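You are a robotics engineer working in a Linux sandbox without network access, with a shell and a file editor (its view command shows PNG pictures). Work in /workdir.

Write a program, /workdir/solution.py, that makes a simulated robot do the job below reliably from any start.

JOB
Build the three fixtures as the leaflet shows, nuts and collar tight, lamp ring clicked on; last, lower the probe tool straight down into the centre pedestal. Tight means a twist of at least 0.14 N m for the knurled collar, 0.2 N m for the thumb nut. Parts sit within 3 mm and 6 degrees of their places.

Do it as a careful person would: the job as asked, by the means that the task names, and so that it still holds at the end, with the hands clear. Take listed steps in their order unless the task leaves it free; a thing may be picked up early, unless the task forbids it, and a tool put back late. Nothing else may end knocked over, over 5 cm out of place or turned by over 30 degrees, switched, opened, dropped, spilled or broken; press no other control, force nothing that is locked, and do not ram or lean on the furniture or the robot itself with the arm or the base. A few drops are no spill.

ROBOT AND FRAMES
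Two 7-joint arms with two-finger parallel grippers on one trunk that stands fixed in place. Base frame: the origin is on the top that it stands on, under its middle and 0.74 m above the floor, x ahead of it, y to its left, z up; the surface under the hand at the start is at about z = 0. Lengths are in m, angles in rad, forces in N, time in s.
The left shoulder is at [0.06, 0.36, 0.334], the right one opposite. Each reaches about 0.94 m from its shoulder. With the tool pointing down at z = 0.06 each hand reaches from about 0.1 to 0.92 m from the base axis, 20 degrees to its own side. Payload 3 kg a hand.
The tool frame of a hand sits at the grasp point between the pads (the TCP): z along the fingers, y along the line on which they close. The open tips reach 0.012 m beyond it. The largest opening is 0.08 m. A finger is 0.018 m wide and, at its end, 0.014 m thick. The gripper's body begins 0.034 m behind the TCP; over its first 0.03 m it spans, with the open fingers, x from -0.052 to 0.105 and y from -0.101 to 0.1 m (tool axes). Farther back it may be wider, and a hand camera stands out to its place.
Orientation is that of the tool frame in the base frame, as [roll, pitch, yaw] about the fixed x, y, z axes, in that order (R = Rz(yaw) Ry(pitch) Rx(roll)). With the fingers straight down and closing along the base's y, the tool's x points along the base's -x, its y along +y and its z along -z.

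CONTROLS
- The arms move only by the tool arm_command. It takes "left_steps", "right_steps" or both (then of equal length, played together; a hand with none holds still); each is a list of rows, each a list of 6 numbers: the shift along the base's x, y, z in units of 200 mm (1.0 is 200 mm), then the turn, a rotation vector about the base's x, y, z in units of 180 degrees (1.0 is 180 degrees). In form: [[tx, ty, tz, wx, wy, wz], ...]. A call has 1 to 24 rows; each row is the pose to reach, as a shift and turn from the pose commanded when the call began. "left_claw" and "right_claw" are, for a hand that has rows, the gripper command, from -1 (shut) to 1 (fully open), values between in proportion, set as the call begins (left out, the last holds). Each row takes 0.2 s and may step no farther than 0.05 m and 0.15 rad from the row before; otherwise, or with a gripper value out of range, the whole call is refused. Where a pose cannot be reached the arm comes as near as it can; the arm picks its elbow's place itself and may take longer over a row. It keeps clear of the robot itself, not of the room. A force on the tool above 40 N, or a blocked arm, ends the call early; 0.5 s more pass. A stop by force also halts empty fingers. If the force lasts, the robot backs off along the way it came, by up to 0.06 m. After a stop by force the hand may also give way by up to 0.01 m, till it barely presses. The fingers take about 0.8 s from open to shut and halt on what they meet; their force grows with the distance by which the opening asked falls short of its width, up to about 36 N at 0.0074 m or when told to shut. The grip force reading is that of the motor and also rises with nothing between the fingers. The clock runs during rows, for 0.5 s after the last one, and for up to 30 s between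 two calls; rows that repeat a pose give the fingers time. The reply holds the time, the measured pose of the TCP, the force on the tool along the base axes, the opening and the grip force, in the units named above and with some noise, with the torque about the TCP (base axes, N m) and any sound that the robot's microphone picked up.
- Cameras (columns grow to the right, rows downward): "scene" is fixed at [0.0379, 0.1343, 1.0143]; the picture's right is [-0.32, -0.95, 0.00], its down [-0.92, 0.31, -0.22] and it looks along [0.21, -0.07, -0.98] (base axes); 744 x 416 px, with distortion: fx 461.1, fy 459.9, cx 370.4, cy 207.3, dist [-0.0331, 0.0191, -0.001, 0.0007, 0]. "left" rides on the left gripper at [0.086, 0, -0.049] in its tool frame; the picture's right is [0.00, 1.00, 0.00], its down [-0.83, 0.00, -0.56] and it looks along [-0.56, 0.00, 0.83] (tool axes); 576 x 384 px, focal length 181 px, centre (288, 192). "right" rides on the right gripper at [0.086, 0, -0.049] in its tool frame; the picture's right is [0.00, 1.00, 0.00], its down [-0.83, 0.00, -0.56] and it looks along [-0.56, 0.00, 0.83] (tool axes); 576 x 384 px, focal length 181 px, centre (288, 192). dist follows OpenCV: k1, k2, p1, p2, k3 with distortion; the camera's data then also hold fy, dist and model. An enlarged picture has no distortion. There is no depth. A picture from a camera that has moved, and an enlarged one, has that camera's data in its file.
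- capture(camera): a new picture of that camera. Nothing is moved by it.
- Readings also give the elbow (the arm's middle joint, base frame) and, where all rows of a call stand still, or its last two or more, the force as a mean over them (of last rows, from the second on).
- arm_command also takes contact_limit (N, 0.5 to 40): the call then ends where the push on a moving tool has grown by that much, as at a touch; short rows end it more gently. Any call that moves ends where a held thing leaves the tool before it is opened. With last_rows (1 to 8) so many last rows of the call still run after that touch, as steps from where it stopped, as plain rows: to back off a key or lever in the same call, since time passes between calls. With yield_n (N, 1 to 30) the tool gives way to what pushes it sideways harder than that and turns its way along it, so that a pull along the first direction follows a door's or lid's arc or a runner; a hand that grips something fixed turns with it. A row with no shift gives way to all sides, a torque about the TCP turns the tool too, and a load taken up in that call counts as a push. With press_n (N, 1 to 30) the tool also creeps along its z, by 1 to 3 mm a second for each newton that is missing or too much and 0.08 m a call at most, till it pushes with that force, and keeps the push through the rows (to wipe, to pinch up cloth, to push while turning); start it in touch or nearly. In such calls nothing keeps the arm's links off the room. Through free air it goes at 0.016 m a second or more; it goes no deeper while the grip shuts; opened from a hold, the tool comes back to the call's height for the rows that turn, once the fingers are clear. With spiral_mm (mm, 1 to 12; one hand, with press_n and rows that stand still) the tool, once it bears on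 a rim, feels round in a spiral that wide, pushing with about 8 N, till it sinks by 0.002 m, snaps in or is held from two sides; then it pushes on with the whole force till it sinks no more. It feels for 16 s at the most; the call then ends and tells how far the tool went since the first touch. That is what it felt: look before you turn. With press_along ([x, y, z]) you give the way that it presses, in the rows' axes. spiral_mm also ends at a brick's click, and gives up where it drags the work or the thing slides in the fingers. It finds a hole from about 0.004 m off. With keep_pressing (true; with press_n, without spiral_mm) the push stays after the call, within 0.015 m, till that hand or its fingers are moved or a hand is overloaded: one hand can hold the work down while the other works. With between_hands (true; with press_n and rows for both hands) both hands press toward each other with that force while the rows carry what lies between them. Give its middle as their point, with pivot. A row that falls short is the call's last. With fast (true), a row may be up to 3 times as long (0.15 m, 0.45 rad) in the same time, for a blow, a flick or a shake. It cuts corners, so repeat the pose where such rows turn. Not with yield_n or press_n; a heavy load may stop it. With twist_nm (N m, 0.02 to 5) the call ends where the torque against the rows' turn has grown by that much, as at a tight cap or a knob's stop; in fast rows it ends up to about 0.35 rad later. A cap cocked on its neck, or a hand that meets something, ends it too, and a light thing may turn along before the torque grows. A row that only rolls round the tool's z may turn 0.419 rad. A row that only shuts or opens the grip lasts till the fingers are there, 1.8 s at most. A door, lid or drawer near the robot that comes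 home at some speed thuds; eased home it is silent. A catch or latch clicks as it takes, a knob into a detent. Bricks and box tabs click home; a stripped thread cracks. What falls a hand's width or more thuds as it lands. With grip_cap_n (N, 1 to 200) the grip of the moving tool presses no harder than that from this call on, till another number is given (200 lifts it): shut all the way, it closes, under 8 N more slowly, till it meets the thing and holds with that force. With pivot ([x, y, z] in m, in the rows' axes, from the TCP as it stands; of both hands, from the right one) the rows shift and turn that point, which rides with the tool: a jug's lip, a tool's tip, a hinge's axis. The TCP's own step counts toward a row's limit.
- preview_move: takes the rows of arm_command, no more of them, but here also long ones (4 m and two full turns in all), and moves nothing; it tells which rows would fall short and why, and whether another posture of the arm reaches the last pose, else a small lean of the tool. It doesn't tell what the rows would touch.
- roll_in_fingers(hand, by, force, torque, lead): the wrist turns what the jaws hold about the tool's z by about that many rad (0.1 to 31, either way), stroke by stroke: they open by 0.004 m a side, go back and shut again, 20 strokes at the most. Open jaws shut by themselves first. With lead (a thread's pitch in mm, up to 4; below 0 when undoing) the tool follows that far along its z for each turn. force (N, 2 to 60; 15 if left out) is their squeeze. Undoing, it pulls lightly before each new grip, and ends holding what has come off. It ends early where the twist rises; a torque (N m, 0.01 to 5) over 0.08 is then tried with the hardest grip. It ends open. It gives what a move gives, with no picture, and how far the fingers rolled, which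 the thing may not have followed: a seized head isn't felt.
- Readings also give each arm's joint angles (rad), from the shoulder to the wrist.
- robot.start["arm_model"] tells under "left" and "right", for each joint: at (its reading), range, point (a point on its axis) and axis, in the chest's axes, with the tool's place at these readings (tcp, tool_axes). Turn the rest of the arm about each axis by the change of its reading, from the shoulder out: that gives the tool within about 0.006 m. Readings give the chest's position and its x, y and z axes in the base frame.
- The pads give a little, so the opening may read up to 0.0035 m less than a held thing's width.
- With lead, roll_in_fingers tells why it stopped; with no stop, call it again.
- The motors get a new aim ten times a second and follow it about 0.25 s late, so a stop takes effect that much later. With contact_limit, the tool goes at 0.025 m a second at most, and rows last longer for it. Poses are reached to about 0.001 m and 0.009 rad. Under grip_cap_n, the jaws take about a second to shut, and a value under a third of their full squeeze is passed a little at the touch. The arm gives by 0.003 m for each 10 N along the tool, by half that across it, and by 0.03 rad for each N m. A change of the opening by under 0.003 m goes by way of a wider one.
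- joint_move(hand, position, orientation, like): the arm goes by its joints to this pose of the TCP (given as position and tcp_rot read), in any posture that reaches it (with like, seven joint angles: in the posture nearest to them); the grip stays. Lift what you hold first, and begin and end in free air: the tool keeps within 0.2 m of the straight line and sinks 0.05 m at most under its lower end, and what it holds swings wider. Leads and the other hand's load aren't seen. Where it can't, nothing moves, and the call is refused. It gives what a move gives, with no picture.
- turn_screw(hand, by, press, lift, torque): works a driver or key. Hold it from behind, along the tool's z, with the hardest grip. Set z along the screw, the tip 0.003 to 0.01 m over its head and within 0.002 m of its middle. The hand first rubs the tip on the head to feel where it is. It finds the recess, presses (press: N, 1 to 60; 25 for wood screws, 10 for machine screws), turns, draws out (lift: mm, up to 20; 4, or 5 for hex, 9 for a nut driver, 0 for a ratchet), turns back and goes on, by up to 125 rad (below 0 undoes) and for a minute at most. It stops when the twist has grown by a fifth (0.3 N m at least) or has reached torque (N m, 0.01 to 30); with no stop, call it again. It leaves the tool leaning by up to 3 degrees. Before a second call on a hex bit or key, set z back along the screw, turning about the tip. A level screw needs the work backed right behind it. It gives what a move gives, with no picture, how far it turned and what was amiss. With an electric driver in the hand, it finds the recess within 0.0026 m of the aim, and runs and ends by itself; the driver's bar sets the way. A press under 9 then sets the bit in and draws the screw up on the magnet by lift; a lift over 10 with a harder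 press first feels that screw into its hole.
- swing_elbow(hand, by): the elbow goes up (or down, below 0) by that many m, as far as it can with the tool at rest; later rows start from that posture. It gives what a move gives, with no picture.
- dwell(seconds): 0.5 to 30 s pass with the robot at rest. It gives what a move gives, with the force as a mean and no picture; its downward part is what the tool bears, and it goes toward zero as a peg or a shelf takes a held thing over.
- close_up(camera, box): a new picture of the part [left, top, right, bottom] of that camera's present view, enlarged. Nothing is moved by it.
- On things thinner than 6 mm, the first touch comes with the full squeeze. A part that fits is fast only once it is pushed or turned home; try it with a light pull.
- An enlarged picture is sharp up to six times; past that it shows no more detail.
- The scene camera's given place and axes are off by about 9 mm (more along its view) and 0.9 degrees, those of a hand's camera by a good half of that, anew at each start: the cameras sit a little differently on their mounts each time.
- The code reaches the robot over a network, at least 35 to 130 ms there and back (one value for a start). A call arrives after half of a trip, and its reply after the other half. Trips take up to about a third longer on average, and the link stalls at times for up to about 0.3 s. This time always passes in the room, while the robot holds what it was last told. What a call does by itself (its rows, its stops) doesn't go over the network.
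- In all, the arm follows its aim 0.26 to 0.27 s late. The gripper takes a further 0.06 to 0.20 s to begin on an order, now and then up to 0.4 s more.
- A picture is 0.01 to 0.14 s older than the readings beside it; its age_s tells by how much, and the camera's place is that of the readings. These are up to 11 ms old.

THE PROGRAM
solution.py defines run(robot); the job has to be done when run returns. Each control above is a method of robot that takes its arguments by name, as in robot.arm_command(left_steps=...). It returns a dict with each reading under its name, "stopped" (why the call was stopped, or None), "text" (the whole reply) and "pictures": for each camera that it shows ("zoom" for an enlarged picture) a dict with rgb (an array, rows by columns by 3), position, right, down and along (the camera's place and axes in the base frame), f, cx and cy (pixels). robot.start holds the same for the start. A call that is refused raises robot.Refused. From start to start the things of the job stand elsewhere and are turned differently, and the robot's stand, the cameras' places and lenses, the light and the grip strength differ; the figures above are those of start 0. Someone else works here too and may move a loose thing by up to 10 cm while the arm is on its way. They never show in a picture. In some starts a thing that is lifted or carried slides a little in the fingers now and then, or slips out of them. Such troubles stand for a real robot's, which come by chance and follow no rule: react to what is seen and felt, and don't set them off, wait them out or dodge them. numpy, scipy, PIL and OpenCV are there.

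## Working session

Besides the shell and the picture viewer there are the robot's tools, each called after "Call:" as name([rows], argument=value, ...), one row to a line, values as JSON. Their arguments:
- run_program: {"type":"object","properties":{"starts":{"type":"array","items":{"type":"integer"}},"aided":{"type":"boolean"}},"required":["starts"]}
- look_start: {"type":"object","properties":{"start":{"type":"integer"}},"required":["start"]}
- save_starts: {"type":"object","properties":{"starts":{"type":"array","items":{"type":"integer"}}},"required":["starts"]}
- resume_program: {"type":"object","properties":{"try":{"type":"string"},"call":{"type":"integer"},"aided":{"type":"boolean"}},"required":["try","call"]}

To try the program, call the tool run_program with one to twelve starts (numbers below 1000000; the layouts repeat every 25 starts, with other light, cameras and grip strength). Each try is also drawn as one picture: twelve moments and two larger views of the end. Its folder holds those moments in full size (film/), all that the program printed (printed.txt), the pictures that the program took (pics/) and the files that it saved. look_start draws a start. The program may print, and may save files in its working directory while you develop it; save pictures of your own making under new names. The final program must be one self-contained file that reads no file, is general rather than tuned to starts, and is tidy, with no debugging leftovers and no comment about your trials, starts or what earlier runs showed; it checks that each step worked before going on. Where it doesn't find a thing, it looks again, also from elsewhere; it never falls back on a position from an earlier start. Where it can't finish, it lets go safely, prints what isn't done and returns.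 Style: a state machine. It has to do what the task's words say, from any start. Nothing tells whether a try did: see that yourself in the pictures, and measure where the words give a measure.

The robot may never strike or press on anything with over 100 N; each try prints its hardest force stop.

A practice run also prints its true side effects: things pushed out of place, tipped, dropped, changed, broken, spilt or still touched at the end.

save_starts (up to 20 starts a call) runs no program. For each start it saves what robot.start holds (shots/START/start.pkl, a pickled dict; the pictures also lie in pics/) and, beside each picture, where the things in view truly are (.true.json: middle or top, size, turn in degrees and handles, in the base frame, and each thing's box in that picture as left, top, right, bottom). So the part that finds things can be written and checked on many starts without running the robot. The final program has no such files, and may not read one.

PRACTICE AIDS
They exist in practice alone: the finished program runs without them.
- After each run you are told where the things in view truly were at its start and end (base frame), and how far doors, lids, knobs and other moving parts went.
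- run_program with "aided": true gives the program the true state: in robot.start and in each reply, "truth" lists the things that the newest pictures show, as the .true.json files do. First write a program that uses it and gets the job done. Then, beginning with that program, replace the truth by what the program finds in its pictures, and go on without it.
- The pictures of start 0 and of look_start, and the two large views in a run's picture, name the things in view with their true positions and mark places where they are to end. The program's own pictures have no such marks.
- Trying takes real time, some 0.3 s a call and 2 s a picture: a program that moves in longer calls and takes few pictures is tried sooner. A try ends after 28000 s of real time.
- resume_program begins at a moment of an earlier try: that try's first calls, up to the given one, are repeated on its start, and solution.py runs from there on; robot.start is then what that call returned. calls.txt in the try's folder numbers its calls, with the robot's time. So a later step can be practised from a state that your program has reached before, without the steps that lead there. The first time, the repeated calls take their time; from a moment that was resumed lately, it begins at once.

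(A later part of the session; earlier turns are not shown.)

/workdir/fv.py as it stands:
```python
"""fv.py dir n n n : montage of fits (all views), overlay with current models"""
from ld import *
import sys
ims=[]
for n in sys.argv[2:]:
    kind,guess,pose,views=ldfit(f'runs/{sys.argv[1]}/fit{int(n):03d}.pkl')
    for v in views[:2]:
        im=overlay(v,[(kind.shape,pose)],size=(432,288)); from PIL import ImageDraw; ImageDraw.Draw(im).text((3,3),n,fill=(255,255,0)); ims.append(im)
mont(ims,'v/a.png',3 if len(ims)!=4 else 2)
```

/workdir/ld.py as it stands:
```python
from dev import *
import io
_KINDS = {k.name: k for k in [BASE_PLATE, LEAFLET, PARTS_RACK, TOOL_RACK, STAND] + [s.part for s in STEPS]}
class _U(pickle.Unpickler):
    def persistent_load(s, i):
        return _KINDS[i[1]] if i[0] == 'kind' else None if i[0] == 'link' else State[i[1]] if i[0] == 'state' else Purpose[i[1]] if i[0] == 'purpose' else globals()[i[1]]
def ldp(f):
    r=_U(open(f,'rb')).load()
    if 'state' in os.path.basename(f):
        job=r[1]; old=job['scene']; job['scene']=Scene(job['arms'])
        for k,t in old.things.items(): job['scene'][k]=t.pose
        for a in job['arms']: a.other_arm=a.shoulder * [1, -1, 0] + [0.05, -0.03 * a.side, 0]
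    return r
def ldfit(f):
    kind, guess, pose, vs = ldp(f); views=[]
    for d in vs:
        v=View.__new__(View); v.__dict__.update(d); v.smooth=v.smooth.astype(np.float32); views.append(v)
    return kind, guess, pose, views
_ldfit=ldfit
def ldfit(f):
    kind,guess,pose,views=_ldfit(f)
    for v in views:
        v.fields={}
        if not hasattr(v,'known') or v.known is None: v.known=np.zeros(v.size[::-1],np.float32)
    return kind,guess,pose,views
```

Call:
run_program(starts=[7,10])

```text
start 7: the program ran to its end; ended at 2892 s after 1421 calls; force stops 1, the hardest at 40 N; side effects: none; picture: runs/035_start7/film.png
truly, at the start (base frame, m): rotary base middle [0.267, 0.237, 0.009], turned -90.0 degrees; steel plate middle [0.347, 0.206, 0.011], turned -91.0 degrees; chrome barrel middle [0.405, 0.288, 0.022], turned -90.0 degrees; blue ring middle [0.144, 0.238, 0.005], turned -102.0 degrees; brass core middle [0.405, 0.246, 0.02], turned -90.0 degrees; trial key tool middle [0.405, -0.325, 0.056], turned -90.0 degrees; pedestal block middle [0.293, -0.416, 0.02], turned -111.0 degrees; green cell middle [0.311, 0.366, 0.013], turned -97.0 degrees; spring contact middle [0.405, 0.204, 0.024], turned -90.0 degrees; pedestal barrel middle [0.405, 0.162, 0.035], turned -90.0 degrees; trial probe tool middle [0.405, -0.269, 0.047], turned -90.0 degrees; nest base middle [0.185, -0.333, 0.006], turned -84.0 degrees; reader housing middle [0.319, -0.294, 0.007], turned -96.0 degrees; trial stylus tool middle [0.405, -0.381, 0.047], turned -90.0 degrees; knurled collar middle [0.322, 0.32, 0.007], turned -55.0 degrees; lamp ring middle [0.179, 0.384, 0.005], turned -117.0 degrees
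truly, at the end (base frame, m): rotary base middle [0.31, 0.068, 0.021], turned -90.0 degrees; steel plate middle [0.321, 0.228, 0.01], turned 0.0 degrees; chrome barrel middle [0.31, 0.082, 0.034], turned -135.0 degrees; blue ring middle [0.31, 0.082, 0.029], turned -60.0 degrees; brass core middle [0.394, 0.215, 0.028], turned -89.0 degrees; trial key tool middle [0.405, -0.325, 0.056], turned -90.0 degrees; pedestal block middle [0.321, -0.05, 0.032], turned -90.0 degrees; green cell middle [0.346, -0.049, 0.031], turned -150.0 degrees; spring contact middle [0.405, 0.204, 0.024], turned -90.0 degrees; pedestal barrel middle [0.31, -0.049, 0.063], turned -90.0 degrees; trial probe tool middle [0.405, -0.269, 0.047], turned -90.0 degrees; nest base middle [0.31, -0.172, 0.018], turned -90.0 degrees; reader housing middle [0.311, -0.157, 0.028], turned -90.0 degrees; trial stylus tool middle [0.316, -0.173, 0.057], turned -91.0 degrees; knurled collar middle [0.31, -0.05, 0.056], turned -97.0 degrees; lamp ring middle [0.183, 0.385, 0.005], turned -117.0 degrees
Stopped at the first thumb nut: there is no way to grip it.
Stopped at the steel plate: it could not be slid.
Stopped at the brass core: it was not found.
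Stopped at the spring contact: the fingers met something on their way to it.
Stopped at the lamp ring: there is no way to grip it.

start 10: the program ran to its end; ended at 2813 s after 1436 calls; force stops 5, the hardest at 40 N; side effects: none; picture: runs/035_start10/film.png
truly, at the start (base frame, m): steel plate middle [0.29, 0.237, 0.004], turned -124.0 degrees; chrome barrel middle [0.405, 0.288, 0.022], turned -90.0 degrees; blue ring middle [0.223, 0.249, 0.005], turned -67.0 degrees; brass core middle [0.405, 0.246, 0.02], turned -90.0 degrees; trial key tool middle [0.405, -0.325, 0.056], turned -90.0 degrees; pedestal block middle [0.183, -0.435, 0.02], turned -97.0 degrees; green cell middle [0.22, 0.366, 0.013], turned -113.0 degrees; spring contact middle [0.405, 0.204, 0.024], turned -90.0 degrees; pedestal barrel middle [0.405, 0.162, 0.035], turned -90.0 degrees; trial probe tool middle [0.405, -0.269, 0.047], turned -90.0 degrees; nest base middle [0.156, -0.196, 0.006], turned -120.0 degrees; reader housing middle [0.242, -0.316, 0.007], turned -53.0 degrees; trial stylus tool middle [0.405, -0.381, 0.047], turned -90.0 degrees; knurled collar middle [0.311, 0.307, 0.007], turned -75.0 degrees; lamp ring middle [0.273, 0.365, 0.005], turned -124.0 degrees; thumb nut middle [0.467, 0.381, 0.009], turned -117.0 degrees
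truly, at the end (base frame, m): rotary base middle [0.31, 0.068, 0.021], turned -90.0 degrees; steel plate middle [0.31, 0.082, 0.027], turned 90.0 degrees; chrome barrel middle [0.311, 0.083, 0.034], turned -133.0 degrees; blue ring middle [0.31, 0.083, 0.034], turned -5.0 degrees; brass core middle [0.311, 0.083, 0.045], turned -90.0 degrees; trial key tool middle [0.311, 0.083, 0.07], turned 90.0 degrees; pedestal block middle [0.321, -0.05, 0.032], turned -90.0 degrees; green cell middle [0.346, -0.05, 0.031], turned -111.0 degrees; spring contact middle [0.31, -0.05, 0.042], turned -167.0 degrees; pedestal barrel middle [0.31, -0.05, 0.063], turned 2.0 degrees; trial probe tool middle [0.499, -0.191, 0.01], turned -145.0 degrees; nest base middle [0.31, -0.172, 0.018], turned -90.0 degrees; reader housing middle [0.309, -0.157, 0.028], turned -90.0 degrees; trial stylus tool middle [0.314, -0.173, 0.057], turned -90.0 degrees; knurled collar middle [0.31, -0.05, 0.056], turned -91.0 degrees; lamp ring middle [0.31, -0.05, 0.092], turned -170.0 degrees
Stopped at the probe tool: it could not be slid.
```

```bash
cd /workdir; ./ls1 runs/035_start7 runs/035_start10
```

```text
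== runs/035_start7
S4 133s rotary base: seatR DROP(305,111,62) [slipped out of fingers] search×2 insp seatL spiral
S22 249s pedestal block: fetchR DROP(302,-418,93) [slipped out of fingers] search×2 insp fetchR seatL
S46 333s nest base: dragR search×2 insp dragR search×2 insp fetchR DROP(317,-206,123) [slipped out of fingers] search×2 insp passR insp passR
S89 732s first thumb nut: seatL DROP(437,186,189) [slipped out of fingers] search×2 insp GIVEUP(S99)
S100 800s second thumb nut: fetchR DROP(473,-351,35) [slipped out of fingers] search×2 insp fetchR seatL
S122 904s chrome barrel: seatL DROP(385,207,96) [slipped out of fingers] search×2 insp passR [slipped out of fingers] search×2 insp passR
S150 1116s steel plate: insp fetchL DROP(365,220,152) [slipped out of fingers] search×2 insp dragL search×2 insp fetchR [fingers did not close ] insp fetchR [fingers did not close ] insp fetchL [fingers did not close ] insp dragL search×2 insp fetchR [fingers did not close ] insp dragL 40N! [could not be slid] GIVEUP(S191)
S192 1423s brass core: seatL DROP(393,215,100) [slipped out of fingers] search×2 insp search×1 insp search×6 insp search×2 insp [is not where was] search×2 insp search×2 insp search×3 insp search×2 insp search×2 insp search×2 GIVEUP(S231)
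S232 2598s blue ring: fetchR DROP(150,219,63) [slipped out of fingers] search×2 insp fetchR seatL insp seatL
S265 2732s spring contact: seatL [fingers met something ] insp seatR [fingers met something ] insp seatL [fingers met something ] insp seatR [fingers met something ] insp seatL [fingers met something ] insp seatR [fingers met something ] GIVEUP(S289)
S290 2886s green cell: seatR refused DROP(364,102,63) [slipped out of fingers] search×2 insp seatL
S308 2962s pedestal barrel: seatL DROP(399,129,90) [slipped out of fingers] search×2 insp seatL
S326 3032s knurled collar: seatR DROP(338,92,118) [slipped out of fingers] search×2 insp seatL
S342 3111s lamp ring: dragL search×2 insp GIVEUP(S350)
S351 3139s reader housing: fetchR DROP(421,-215,118) [slipped out of fingers] search×2 insp fetchR seatR
S375 3222s key tool: seatR DROP(404,-380,130) [slipped out of fingers] search×2 insp seatR spiral
== runs/035_start10
S4 126s rotary base: seatR DROP(259,105,60) [slipped out of fingers] search×2 insp seatL
S22 243s pedestal block: fetchR [slipped out of fingers] search×2 insp fetchR seatR
S46 328s nest base: seatL DROP(276,-149,64) [slipped out of fingers] search×2 insp seatL
S64 412s first thumb nut: seatL DROP(464,306,105) [slipped out of fingers] search×2 insp seatL
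S80 464s second thumb nut: fetchR DROP(462,-214,71) [slipped out of fingers] search×2 insp dragR search×2 insp fetchL seatL
S108 719s chrome barrel: seatL DROP(364,158,97) [slipped out of fingers] search×2 insp fetchL seatL
S132 826s steel plate: insp fetchL DROP(312,239,52) [slipped out of fingers] search×2 insp fetchL seatL
S157 943s brass core: seatL DROP(404,246,102) [slipped out of fingers] search×2 insp seatL
S175 1029s blue ring: fetchL DROP(210,105,36) [slipped out of fingers] search×2 insp seatR
S193 1087s spring contact: seatL DROP(397,141,134) [slipped out of fingers] search×2 insp fetchL passL spiral
S219 1222s green cell: fetchL DROP(241,367,54) [slipped out of fingers] search×2 insp fetchL seatL
S243 1301s pedestal barrel: seatL DROP(317,-40,132) [slipped out of fingers] search×2 insp dragR search×2 insp dragL search×2 insp fetchL insp passR
S282 1611s knurled collar: seatR DROP(320,233,74) [slipped out of fingers] search×2 insp fetchL seatL
S304 1721s lamp ring: fetchL DROP(283,366,40) [slipped out of fingers] search×2 insp fetchL seatL
S329 1812s reader housing: fetchR DROP(343,-324,120) [slipped out of fingers] search×2 insp dragR search×2 insp dragR search×2 insp fetchL seatR
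S365 2022s key tool: seatR DROP(410,-308,158) [slipped out of fingers] search×3 insp search×2 insp search×1 insp search×2 insp passL
S394 2452s stylus tool: seatR DROP(405,-380,129) [slipped out of fingers] search×2 insp seatR spiral
S412 2540s probe tool: seatR DROP(348,-97,163) [slipped out of fingers] search×2 insp dragR 40N! [could not be slid] search×2 insp dragR 40N! [could not be slid] search×2 insp dragR 40N! [could not be slid] search×2 insp dragR 40N! [could not be slid] search×2 insp dragR 40N! [could not be slid] GIVEUP(S448)
```

```bash
cd /workdir && W=230 ./lq runs/035_start7 "S34[0-9] .*lamp" 14; echo; W=230 ./lq runs/035_start7 "DROP at . *365" 60
```

```text
S344 #1292 APPROACH lamp ring left w-8 goal (217.1 391.7 0.0 y0.0 t0.0) DRAG
S345 #1297 DRAG lamp ring 
  *#1299 t2688 l4  {cl: 3} -> (188.5 391.0 24.1 y13.6 t49.9) o0.0 F[-0.1, 0.3, 0.1] TOUCH
  *#1300 t2690 l7  {press_n: 5, press_along: [0, 0, -1]} -> (226.4 398.2 19.3 y13.6 t49.9) o0.0 F[0.3, 0.6, 0.3] 
S346 #1301 SEARCH lamp ring 
  *leads [182 385   5] t0
S347 #1307 SEARCH lamp ring 
S348 #1307 INSPECT lamp ring 
  FIT324 refine lamp ring sup 0.54 n216 d=[0.06 0.39 0.09] (182.5 385.2 9.7 y-1.4 t179.9)
S350 #1310 GIVE_UP lamp ring 
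PRINT Stopped at the lamp ring: there is no way to grip it.
PRINT Not done: lamp ring, reader housing, key tool, stylus tool, probe tool
S353 #1310 APPROACH reader housing right w62 goal (440.0 -175.0 0.0 y-90.0 t0.0) FETCH
  *DROP at [ 421.2 -214.7  117.8]
```

```bash
cd /workdir && W=250 ./lq runs/035_start10 "DROP at . *348" 26;  W=250 ./lq runs/035_start7 "DROP at . *393" 30
```

```text
  *DROP at [393.4 214.9 100.3]
PRINT brass core: it slipped out of the fingers
S198 #749 SEARCH brass core 
  FIT151 refine brass core sup 0.46 n207 d=[ 0.96  3.62 -0.01] (310.8 86.6 29.0 y-96.0 t0.0)
  FIT152 refine brass core sup 0.28 n466 d=[ 0.55 -2.33  0.  ] (405.2 244.2 4.1 y-92.1 t0.1)
  *leads [319 236  15] t0 [555 358  15] t0
S199 #755 SEARCH brass core 
S200 #755 INSPECT brass core 
  FIT153 refine brass core sup 0.43 n444 d=[ 1.45 -2.51 -0.  ] (320.1 233.9 -0.0 y-2.5 t0.1)
  FIT154 refine brass core sup 0.44 n443 d=[ 1.45 -2.56 -0.01] (320.1 233.8 -0.0 y16.4 t0.1)
  FIT155 refine brass core sup 0.44 n443 d=[ 1.49 -2.52 -0.01] (320.1 233.9 -0.0 y36.4 t0.1)
  FIT156 refine brass core sup 0.45 n442 d=[ 1.5  -2.5  -0.01] (320.1 233.9 -0.0 y53.2 t0.1)
  FIT157 refine brass core sup 0.46 n444 d=[ 1.46 -2.54 -0.01] (320.1 233.9 -0.0 y75.4 t0.1)
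  FIT158 refine brass core sup 0.41 n449 d=[ 1.58 -1.77  0.01] (320.2 234.6 0.0 y95.7 t0.0)
  FIT159 refine brass core sup 0.44 n445 d=[ 1.49 -2.48  0.03] (320.1 233.9 0.0 y118.0 t0.1)
  FIT160 refine brass core sup 0.43 n443 d=[ 1.5  -2.49  0.01] (320.1 233.9 0.0 y136.5 t0.1)
  FIT161 refine brass core sup 0.44 n444 d=[ 1.48 -2.47  0.01] (320.1 233.9 0.0 y155.9 t0.1)
  FIT162 refine brass core sup 0.42 n543 d=[ 2.73 -5.03  0.04] (321.3 231.4 30.8 y-47.7 t180.0)
  FIT163 slanted brass core sup 0.46 n368 d=[ 1.95 -6.56 -1.03] (322.0 227.3 -1.0 y79.0 t14.1)
  FIT164 tumbled brass core sup 0.49 n628 d=[-13.24 -26.2    6.09] (305.4 210.2 6.1 y-169.9 t86.4)
S201 #765 SEARCH brass core 
S202 #765 INSPECT brass core 
  FIT165 refine brass core sup 0.18 n134 d=[ 6.13 -6.86  0.  ] (560.7 351.5 0.0 y7.9 t0.0)
  FIT166 refine brass core sup 0.17 n134 d=[ 6.13 -6.87  0.  ] (560.7 351.5 0.0 y9.1 t0.0)
  FIT167 refine brass core sup 0.09 n134 d=[-5.36 -0.44  0.  ] (549.3 358.0 0.0 y38.5 t0.0)
  FIT168 refine brass core sup 0.09 n134 d=[-5.44  0.13  0.  ] (549.2 358.5 0.0 y60.0 t0.0)
  FIT169 refine brass core sup 0.09 n134 d=[-5.48  0.31  0.  ] (549.1 358.7 0.0 y80.0 t0.0)
  FIT170 refine brass core sup 0.09 n134 d=[-5.42 -0.07  0.  ] (549.2 358.3 0.0 y100.0 t0.0)
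  FIT171 refine brass core sup 0.09 n134 d=[-5.47  0.21  0.  ] (549.2 358.6 0.0 y120.0 t0.0)
  FIT172 refine brass core sup 0.08 n134 d=[-4.68 -5.44  0.  ] (549.9 353.0 0.0 y140.0 t0.0)
```

```bash
cd /workdir && W=230 ./lq runs/035_start7 "DROP at .365" 60 | grep -v refine; echo;  W=250 ./lq runs/035_start10 "DROP at .348" 22; python3 fv.py 035_start7 324 151 $(grep -A400 "DROP at .365" runs/035_start7/log.txt | grep "slanted steel" | head -4 | sed -E 's/ *FIT([0-9]+).*/\1/')
```

```text
(no output)
```

View /workdir/v/a.png

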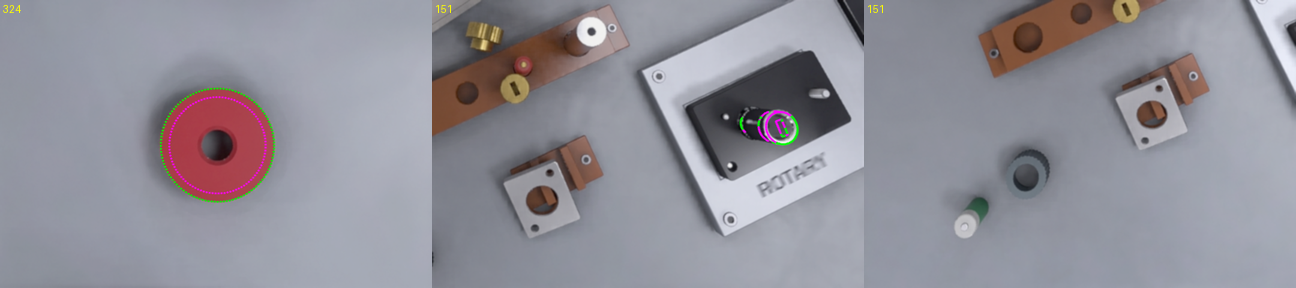

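```bash
cd /workdir && W=230 ./lq runs/035_start7 "DROP at . *36[45].* 152" 80 | grep -v refine | head -42; echo;  W=250 ./lq runs/035_start10 "DROP at . *34[78].* 16[23]" 22
```

```text
  *DROP at [347.7 -97.  162.6]
PRINT probe tool: it slipped out of the fingers
S418 #1320 SEARCH probe tool 
  FIT275 refine probe tool sup 0.23 n503 d=[3.09 2.92 0.  ] (312.6 -47.1 62.3 y-89.8 t0.0)
  *leads [ 415 -216    9] t86
S419 #1326 SEARCH probe tool 
S420 #1326 INSPECT probe tool 
  FIT276 refine probe tool sup 0.70 n962 d=[0.59 0.95 0.11] (435.2 -240.5 6.9 y-140.4 t87.0)
  FIT277 refine probe tool sup 0.29 n650 d=[-4.36 -4.04 -0.02] (390.7 -195.3 10.4 y35.8 t93.2)
S422 #1332 APPROACH probe tool right w-8 goal (514.4 -244.9 9.7 y-141.8 t90.5) DRAG
S423 #1336 DRAG probe tool 
  *#1338 t2494 r4  {cl: 3} -> (399.6 -199.5 34.2 y24.7 t15.0) o0.0 F[-0.2, 0.2, 1.5] TOUCH
  *#1339 t2495 r14  {press_n: 5, press_along: [0, 0, -1]} -> (411.4 -199.8 34.2 y24.7 t15.0) o0.0 F[0.0, -0.5, 0.0] 40N!
PRINT probe tool: it could not be slid
S424 #1340 SEARCH probe tool 
  FIT280 refine probe tool sup 0.37 n1110 d=[2.82 3.43 0.02] (437.4 -238.3 9.7 y-143.1 t90.6)
  *leads [ 414 -207   32] t0 [ 481 -133   32] t0
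S425 #1346 SEARCH probe tool 
S426 #1346 INSPECT probe tool 
  FIT281 refine probe tool sup 0.22 n802 d=[-4.52  5.43  0.02] (409.9 -201.7 0.0 y-1.5 t0.0)
  FIT282 refine probe tool sup 0.32 n981 d=[-3.79  4.32 -0.04] (410.6 -202.8 64.0 y161.3 t180.0)
  FIT283 slanted probe tool sup 0.36 n848 d=[-11.63  -6.64  -4.93] (399.0 -209.5 59.0 y71.7 t169.5)
```

```bash
cd /workdir && W=230 ./lq runs/035_start7 "PRINT steel plate: it slipped" 120 | grep -v refine | head -42; grep -A12 "^S426 " runs/035_start10/log.txt | cut -c1-200;  python3 fv.py 035_start10 276 284 $(grep -A400 "PRINT steel plate: it slipped" runs/035_start7/log.txt | grep "slanted steel" | head -3 | sed -E 's/ *FIT([0-9]+).*/\1/')
```

```text
PRINT steel plate: it slipped out of the fingers
S157 #545 SEARCH steel plate 
  *leads [338 227   7] t6 [349 233   2] t0
S158 #551 SEARCH steel plate 
S159 #551 INSPECT steel plate 
S161 #561 APPROACH steel plate left w-8 goal (278.2 232.8 7.5 y5.5 t20.5) DRAG
S162 #570 DRAG steel plate 
  *#572 t1102 l4  {cl: 3} -> (324.6 226.8 31.9 y3.3 t25.0) o0.0 F[0.7, 0.2, 0.5] TOUCH
  *#573 t1105 l11  {press_n: 5, press_along: [0, 0, -1]} -> (264.9 233.0 21.4 y3.3 t24.9) o0.0 F[0.1, 1.1, -0.2] 
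S163 #574 SEARCH steel plate 
  *leads [323 224   8] t21 [453 276   2] t0
S164 #580 SEARCH steel plate 
S165 #580 INSPECT steel plate 
S167 #590 APPROACH steel plate right w44 goal (415.0 375.0 0.0 y-0.0 t0.0) FETCH
PRINT steel plate: the fingers did not close on it
S169 #600 INSPECT steel plate 
S171 #616 APPROACH steel plate right w44 goal (190.0 50.0 0.0 y-90.0 t0.0) FETCH
PRINT steel plate: the fingers did not close on it
S173 #625 INSPECT steel plate 
S175 #640 APPROACH steel plate left w44 goal (415.0 375.0 0.0 y-0.0 t0.0) FETCH
PRINT steel plate: the fingers did not close on it
S177 #656 INSPECT steel plate 
S179 #666 APPROACH steel plate left w-8 goal (335.9 262.5 7.1 y1.8 t19.7) DRAG
S180 #675 DRAG steel plate 
  *#678 t1298 l4  {cl: 3} -> (323.1 234.8 28.9 y-86.5 t15.0) o0.0 F[0.6, 1.3, 1.2] TOUCH
  *#679 t1300 l7  {press_n: 5, press_along: [0, 0, -1]} -> (334.5 272.5 20.1 y-86.5 t15.0) o0.0 F[0.1, 0.3, 0.1] 
S181 #680 SEARCH steel plate 
  *leads [321 226   9] t25 [313 234   2] t0 [454 275   2] t0
S182 #686 SEARCH steel plate 
S183 #686 INSPECT steel plate 
S185 #696 APPROACH steel plate right w44 goal (415.0 400.0 0.0 y-0.0 t0.0) FETCH
  *#702 t1343 r4  {cl: 6} -> (316.2 226.2 28.1 y94.9 t31.8) o52.2 F[0.2, 0.7, 0.4] TOUCH
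PRINT steel plate: the fingers did not close on it
S187 #705 INSPECT steel plate 
S189 #721 APPROACH steel plate left w-8 goal (320.7 265.9 7.5 y0.5 t20.1) DRAG
S190 #730 DRAG steel plate 
  *#734 t1403 l4  {cl: 3} -> (305.8 234.1 23.3 y-27.7 t14.9) o0.0 F[-0.3, 0.6, 0.2] TOUCH
  *#735 t1405 l7  {press_n: 5, press_along: [0, 0, -1]} -> (306.3 242.5 23.9 y-27.8 t14.7) o0.0 F[1.3, -0.8, 1.8] 40N!
PRINT steel plate: it could not be slid
S191 #736 GIVE_UP steel plate 
PRINT Stopped at the steel plate: it could not be slid.
PRINT Not done: steel plate, brass core, blue ring, spring contact, green cell, pedestal barrel, knurled collar, lamp ring, reader housing, key tool, stylus tool, probe tool
S426 #1346 INSPECT probe tool real 2625 
   #1347 t2516 r0 joint_move  -> (414.5 -206.8 111.0 y30.2 t0.1) o79.9 F[0.0, 0.6, -0.5] T[-0.02, 0.02, -0.01] q[0.4,0.0,0.0,2.8,0.0,0.4,-0.1] 
   #1348 t2518 r4  {'right_claw': 0.2} -> (414.8 -207.2 111.1 y30.2 t0.1) o48.0 F[0.0, -0.5, 0.9] T[0.01, -0.02, -0.02] q[0.4,0.0,0.0,2.8,0.0,0.4,-0.1] 
   #1350 t2521 r0 joint_move  -> (415.0 -207.3 110.9 y-60.1 t0.1) o48.0 F[-0.5, 0.6, -0.1] T[0.01, 0.0, -0.01] q[0.4,0.0,0.0,2.8,0.0,0.4,1.5] 
   #1351 t2522 r4  {'right_claw': 0.2} -> (415.0 -207.3 110.9 y-60.0 t0.1) o48.0 F[-1.1, -0.4, -0.4] T[-0.02, 0.03, 0.0] q[0.4,0.0,0.0,2.8,0.0,0.4,1.4] 
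  FIT281 refine probe tool sup 0.22 n802 d=[-4.52  5.43  0.02] (409.9 -201.7 0.0 y-1.5 t0.0)
  FIT282 refine probe tool sup 0.32 n981 d=[-3.79  4.32 -0.04] (410.6 -202.8 64.0 y161.3 t180.0)
  FIT283 slanted probe tool sup 0.36 n848 d=[-11.63  -6.64  -4.93] (399.0 -209.5 59.0 y71.7 t169.5)
  FIT284 tumbled probe tool sup 0.80 n798 d=[ 27.95 -33.58  10.23] (442.4 -240.7 10.2 y-139.3 t90.3)
S427 #1352 PLAN probe tool real 2677 
S428 #1352 APPROACH probe tool real 2679 right grip (-5.2 22.4 52.4 y149.9 t86.8) w-8 goal (518.7 -216.9 10.2 y-139.3 t90.3) DRAG
   #1353 t2555 r0 joint_move  -> (404.0 -200.9 75.9 y25.1 t15.0) o48.0 F[0.0, -0.3, -0.3] T[0.0, 0.0, -0.03] q[0.5,0.2,-0.1,2.9,-0.2,-0.2,0.1] 
   #1354 preview ok
```

View /workdir/v/a.png

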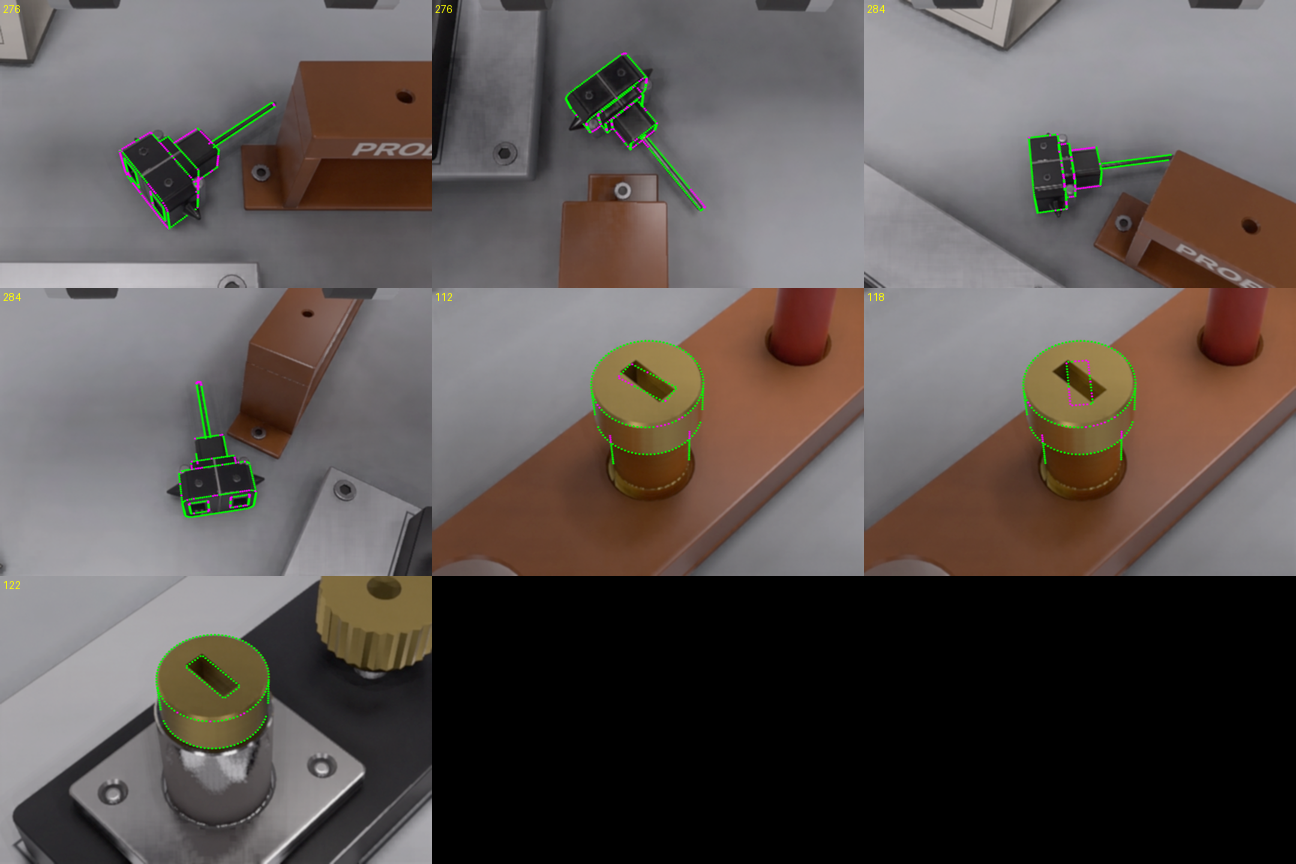

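```bash
cd /workdir && sed -n '/^S165 /,/^S177 /p' runs/035_start7/log.txt | grep -vE "joint_move|preview" | sed -E 's/ q\[[^]]*\]//' | cut -c1-190; python3 fv.py 035_start7 $(sed -n '/^S165 /,/^S177 /p' runs/035_start7/log.txt | grep "slanted steel" | head -3 | sed -E 's/ *FIT([0-9]+).*/\1/')
```

```text
S165 #580 INSPECT steel plate real 1204 
   #582 t1121 l4  {'left_claw': 0.2} -> (322.1 177.2 64.3 y-90.0 t40.0) o48.1 F[-0.1, -0.2, -0.2] T[-0.01, -0.01, -0.02] 
   #586 t1127 l2   -> (359.6 640.3 280.4 y19.9 t0.1) o48.1 F[-1.1, -0.1, 1.3] T[-0.01, -0.01, 0.0] 
   #589 t1135 r6  {'right_claw': 0.2} -> (321.1 224.2 81.6 y-30.0 t0.1) o47.8 F[-0.5, -0.2, -0.2] T[0.01, 0.0, -0.01] 
  FIT116 refine steel plate sup 0.72 n555 d=[ 1.08 -0.82  0.22] (324.7 223.7 6.0 y2.0 t21.7)
  FIT117 refine steel plate sup 0.67 n555 d=[ 1.02 -0.56  0.29] (322.8 223.9 10.7 y1.5 t158.3)
  FIT118 slanted steel plate sup 0.87 n558 d=[-0.57  0.49  1.03] (324.2 224.2 7.1 y1.9 t19.6)
S166 #590 PLAN steel plate real 1221 
S167 #590 APPROACH steel plate real 1222 right grip (0.0 0.1 20.8 y90.0 t14.5) w44 goal (415.0 375.0 0.0 y-0.0 t0.0) FETCH
   #593 t1146 r4  {'right_claw': 0.29} -> (302.9 212.1 67.8 y94.2 t24.7) o51.3 F[-0.5, 0.0, -0.9] T[-0.01, -0.01, 0.0] 
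  FIT119 refine steel plate sup 0.98 n266 d=[0.34 0.87 0.  ] (324.5 225.0 7.1 y1.3 t19.7)
S168 #594 GRASP steel plate real 1228 
   #595 t1148 r5   -> (316.3 223.9 31.5 y93.8 t24.3) o51.3 F[-1.6, 0.7, 0.4] T[0.01, -0.01, -0.02] 
   #596 t1149 r4   -> (315.7 223.6 30.2 y93.8 t24.4) o51.3 F[0.3, -0.1, 0.1] T[-0.03, -0.01, -0.04] 
  *#597 t1150 r2  {'contact_limit': 6} -> (318.3 223.8 27.0 y93.8 t24.3) o51.3 F[-0.6, 0.6, 0.1] T[-0.04, 0.01, -0.01] 
   #598 t1151 r1  {'right_claw': -1.0} -> (318.3 223.9 27.0 y93.8 t24.3) o0.0 F[-0.1, 0.2, -0.2] T[-0.01, 0.0, -0.02] 
   #599 t1153 r1  {'right_claw': 0.29} -> (318.3 223.9 27.0 y93.8 t24.3) o51.6 F[-0.2, 0.6, 1.2] T[0.03, 0.02, -0.05] 
   #600 t1154 r5   -> (305.0 210.6 67.8 y93.8 t24.3) o51.6 F[0.6, -0.4, -0.6] T[-0.03, 0.02, 0.0] 
PRINT steel plate: the fingers did not close on it
S169 #600 INSPECT steel plate real 1232 
   #601 t1156 r3   -> (292.6 201.8 103.3 y93.8 t24.4) o51.6 F[0.2, -0.2, 0.1] T[0.01, 0.01, -0.02] 
   #605 t1164 r2   -> (359.9 -640.2 279.8 y-20.1 t0.1) o51.6 F[-0.4, 0.0, 0.6] T[0.03, 0.0, -0.01] 
   #608 t1169 l4  {'left_claw': 0.2} -> (323.5 177.2 66.6 y-90.1 t39.9) o48.1 F[-0.1, 1.3, 0.3] T[-0.01, -0.02, -0.04] 
   #612 t1175 l2   -> (359.5 640.3 280.1 y20.0 t0.2) o48.1 F[0.3, -0.7, 0.2] T[0.01, -0.01, 0.01] 
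   #615 t1184 r6  {'right_claw': 0.2} -> (323.9 224.7 84.5 y-30.0 t0.0) o47.6 F[-0.1, -0.3, 0.2] T[0.01, -0.02, 0.01] 
  FIT120 refine steel plate sup 0.86 n559 d=[-0.53 -0.85 -0.01] (324.0 224.2 7.1 y1.9 t19.7)
  FIT121 refine steel plate sup 0.75 n559 d=[-0.52 -0.82 -0.02] (322.3 224.2 11.7 y3.7 t160.3)
  FIT122 slanted steel plate sup 0.86 n559 d=[-0.    0.01 -0.01] (324.0 224.2 7.0 y1.9 t19.6)
S170 #616 PLAN steel plate real 1255 
S171 #616 APPROACH steel plate real 1255 right grip (0.0 0.1 19.7 y90.0 t0.3) w44 goal (190.0 50.0 0.0 y-90.0 t0.0) FETCH
   #619 t1193 r4  {'right_claw': 0.29} -> (302.1 223.7 67.9 y91.8 t19.6) o51.7 F[-0.2, -0.7, 0.0] T[-0.04, 0.0, 0.02] 
  FIT123 refine steel plate sup 1.00 n271 d=[ 0.29  0.38 -0.09] (324.3 224.6 7.0 y1.5 t19.7)
S172 #620 GRASP steel plate real 1261 
   #621 t1195 r5   -> (317.7 224.6 25.6 y91.3 t19.6) o51.7 F[-0.5, -0.7, 0.1] T[0.01, 0.0, -0.04] 
  *#622 t1196 r1  {'contact_limit': 6} -> (317.6 224.5 25.6 y91.3 t19.6) o51.7 F[0.5, 0.0, -0.7] T[-0.01, 0.03, 0.02] 
   #623 t1197 r1  {'right_claw': -1.0} -> (317.6 224.5 25.6 y91.3 t19.6) o0.0 F[-0.6, 0.3, 0.1] T[0.03, 0.0, 0.01] 
   #624 t1199 r1  {'right_claw': 0.29} -> (317.5 224.5 25.6 y91.3 t19.6) o52.0 F[-0.4, 0.2, 0.5] T[-0.01, -0.05, -0.01] 
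   #625 t1200 r5   -> (301.9 224.3 67.6 y91.3 t19.6) o52.0 F[-1.0, 0.1, 0.1] T[-0.01, 0.0, -0.02] 
PRINT steel plate: the fingers did not close on it
S173 #625 INSPECT steel plate real 1265 
   #626 t1202 r4   -> (284.9 224.2 116.2 y91.3 t19.6) o52.0 F[-0.2, -0.5, -0.2] T[0.01, -0.01, -0.02] 
   #629 t1208 r2   -> (360.1 -640.5 279.7 y-20.2 t0.1) o52.0 F[-0.2, -0.3, 0.5] T[-0.01, -0.03, -0.04] 
   #632 t1214 l4  {'left_claw': 0.2} -> (323.2 176.9 66.4 y-89.7 t40.1) o48.1 F[0.1, 0.2, 0.1] T[0.0, -0.02, 0.01] 
   #636 t1220 l2   -> (360.3 640.0 279.8 y20.1 t0.1) o48.1 F[-0.1, -0.5, -0.4] T[-0.01, -0.04, 0.01] 
   #639 t1228 r6  {'right_claw': 0.2} -> (322.9 224.0 83.4 y-29.8 t0.2) o48.0 F[0.1, -0.9, -0.1] T[-0.02, -0.03, 0.03] 
  FIT124 refine steel plate sup 0.77 n559 d=[-0.17 -0.7  -0.07] (324.1 223.9 6.9 y1.6 t19.6)
  FIT125 refine steel plate sup 0.70 n559 d=[-0.16 -0.68 -0.07] (322.4 223.8 11.5 y3.2 t160.4)
  FIT126 slanted steel plate sup 0.82 n524 d=[-0.09  0.47  0.36] (324.0 224.4 7.3 y1.8 t19.7)
S174 #640 PLAN steel plate real 1287 
S175 #640 APPROACH steel plate real 1288 left grip (-0.0 0.1 21.1 y-90.0 t24.7) w44 goal (415.0 375.0 0.0 y-0.0 t0.0) FETCH
   #641 t1234 r5   -> (323.4 223.3 167.5 y-29.8 t0.2) o48.0 F[0.7, -0.3, 0.3] T[0.03, 0.01, 0.0] 
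   #644 t1240 r2   -> (360.0 -639.8 280.0 y-20.2 t0.1) o48.0 F[-0.3, 0.3, 0.3] T[-0.02, 0.01, 0.0] 
   #648 t1246 l4  {'left_claw': 0.29} -> (304.0 204.2 64.8 y-84.1 t31.6) o51.8 F[-0.5, 0.4, 0.1] T[0.02, -0.03, 0.03] 
  FIT127 refine steel plate sup 0.97 n238 d=[ 0.21  0.35 -0.04] (324.3 224.2 6.9 y1.2 t19.7)
S176 #649 GRASP steel plate real 1298 
   #650 t1248 l5   -> (315.5 220.3 32.7 y-84.6 t31.6) o51.8 F[0.1, 0.6, 0.1] T[0.0, -0.01, -0.01] 
   #651 t1249 l4   -> (314.9 219.7 33.7 y-84.6 t31.6) o51.8 F[0.3, 0.1, 0.5] T[-0.04, 0.01, -0.01] 
   #652 t1250 l4   -> (314.7 221.1 34.2 y-84.5 t31.1) o51.8 F[-0.1, -0.5, -0.3] T[0.0, 0.0, 0.01] 
  *#653 t1252 l4  {'contact_limit': 6} -> (317.2 224.9 27.5 y-84.5 t31.1) o51.8 F[0.4, 0.3, -0.1] T[0.04, -0.02, -0.02] 
   #654 t1253 l1  {'left_claw': -1.0} -> (317.1 224.9 27.5 y-84.5 t31.1) o0.0 F[-0.9, 0.5, 0.5] T[-0.05, 0.01, -0.01] 
   #655 t1255 l1  {'left_claw': 0.29} -> (317.6 224.7 27.9 y-84.5 t31.1) o52.1 F[0.2, 0.9, -0.9] T[0.02, 0.01, 0.03] 
   #656 t1256 l5   -> (303.6 206.2 66.4 y-84.5 t31.1) o52.1 F[0.1, 0.1, 0.5] T[-0.02, -0.01, -0.03] 
PRINT steel plate: the fingers did not close on it
S177 #656 INSPECT steel plate real 1303 
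```

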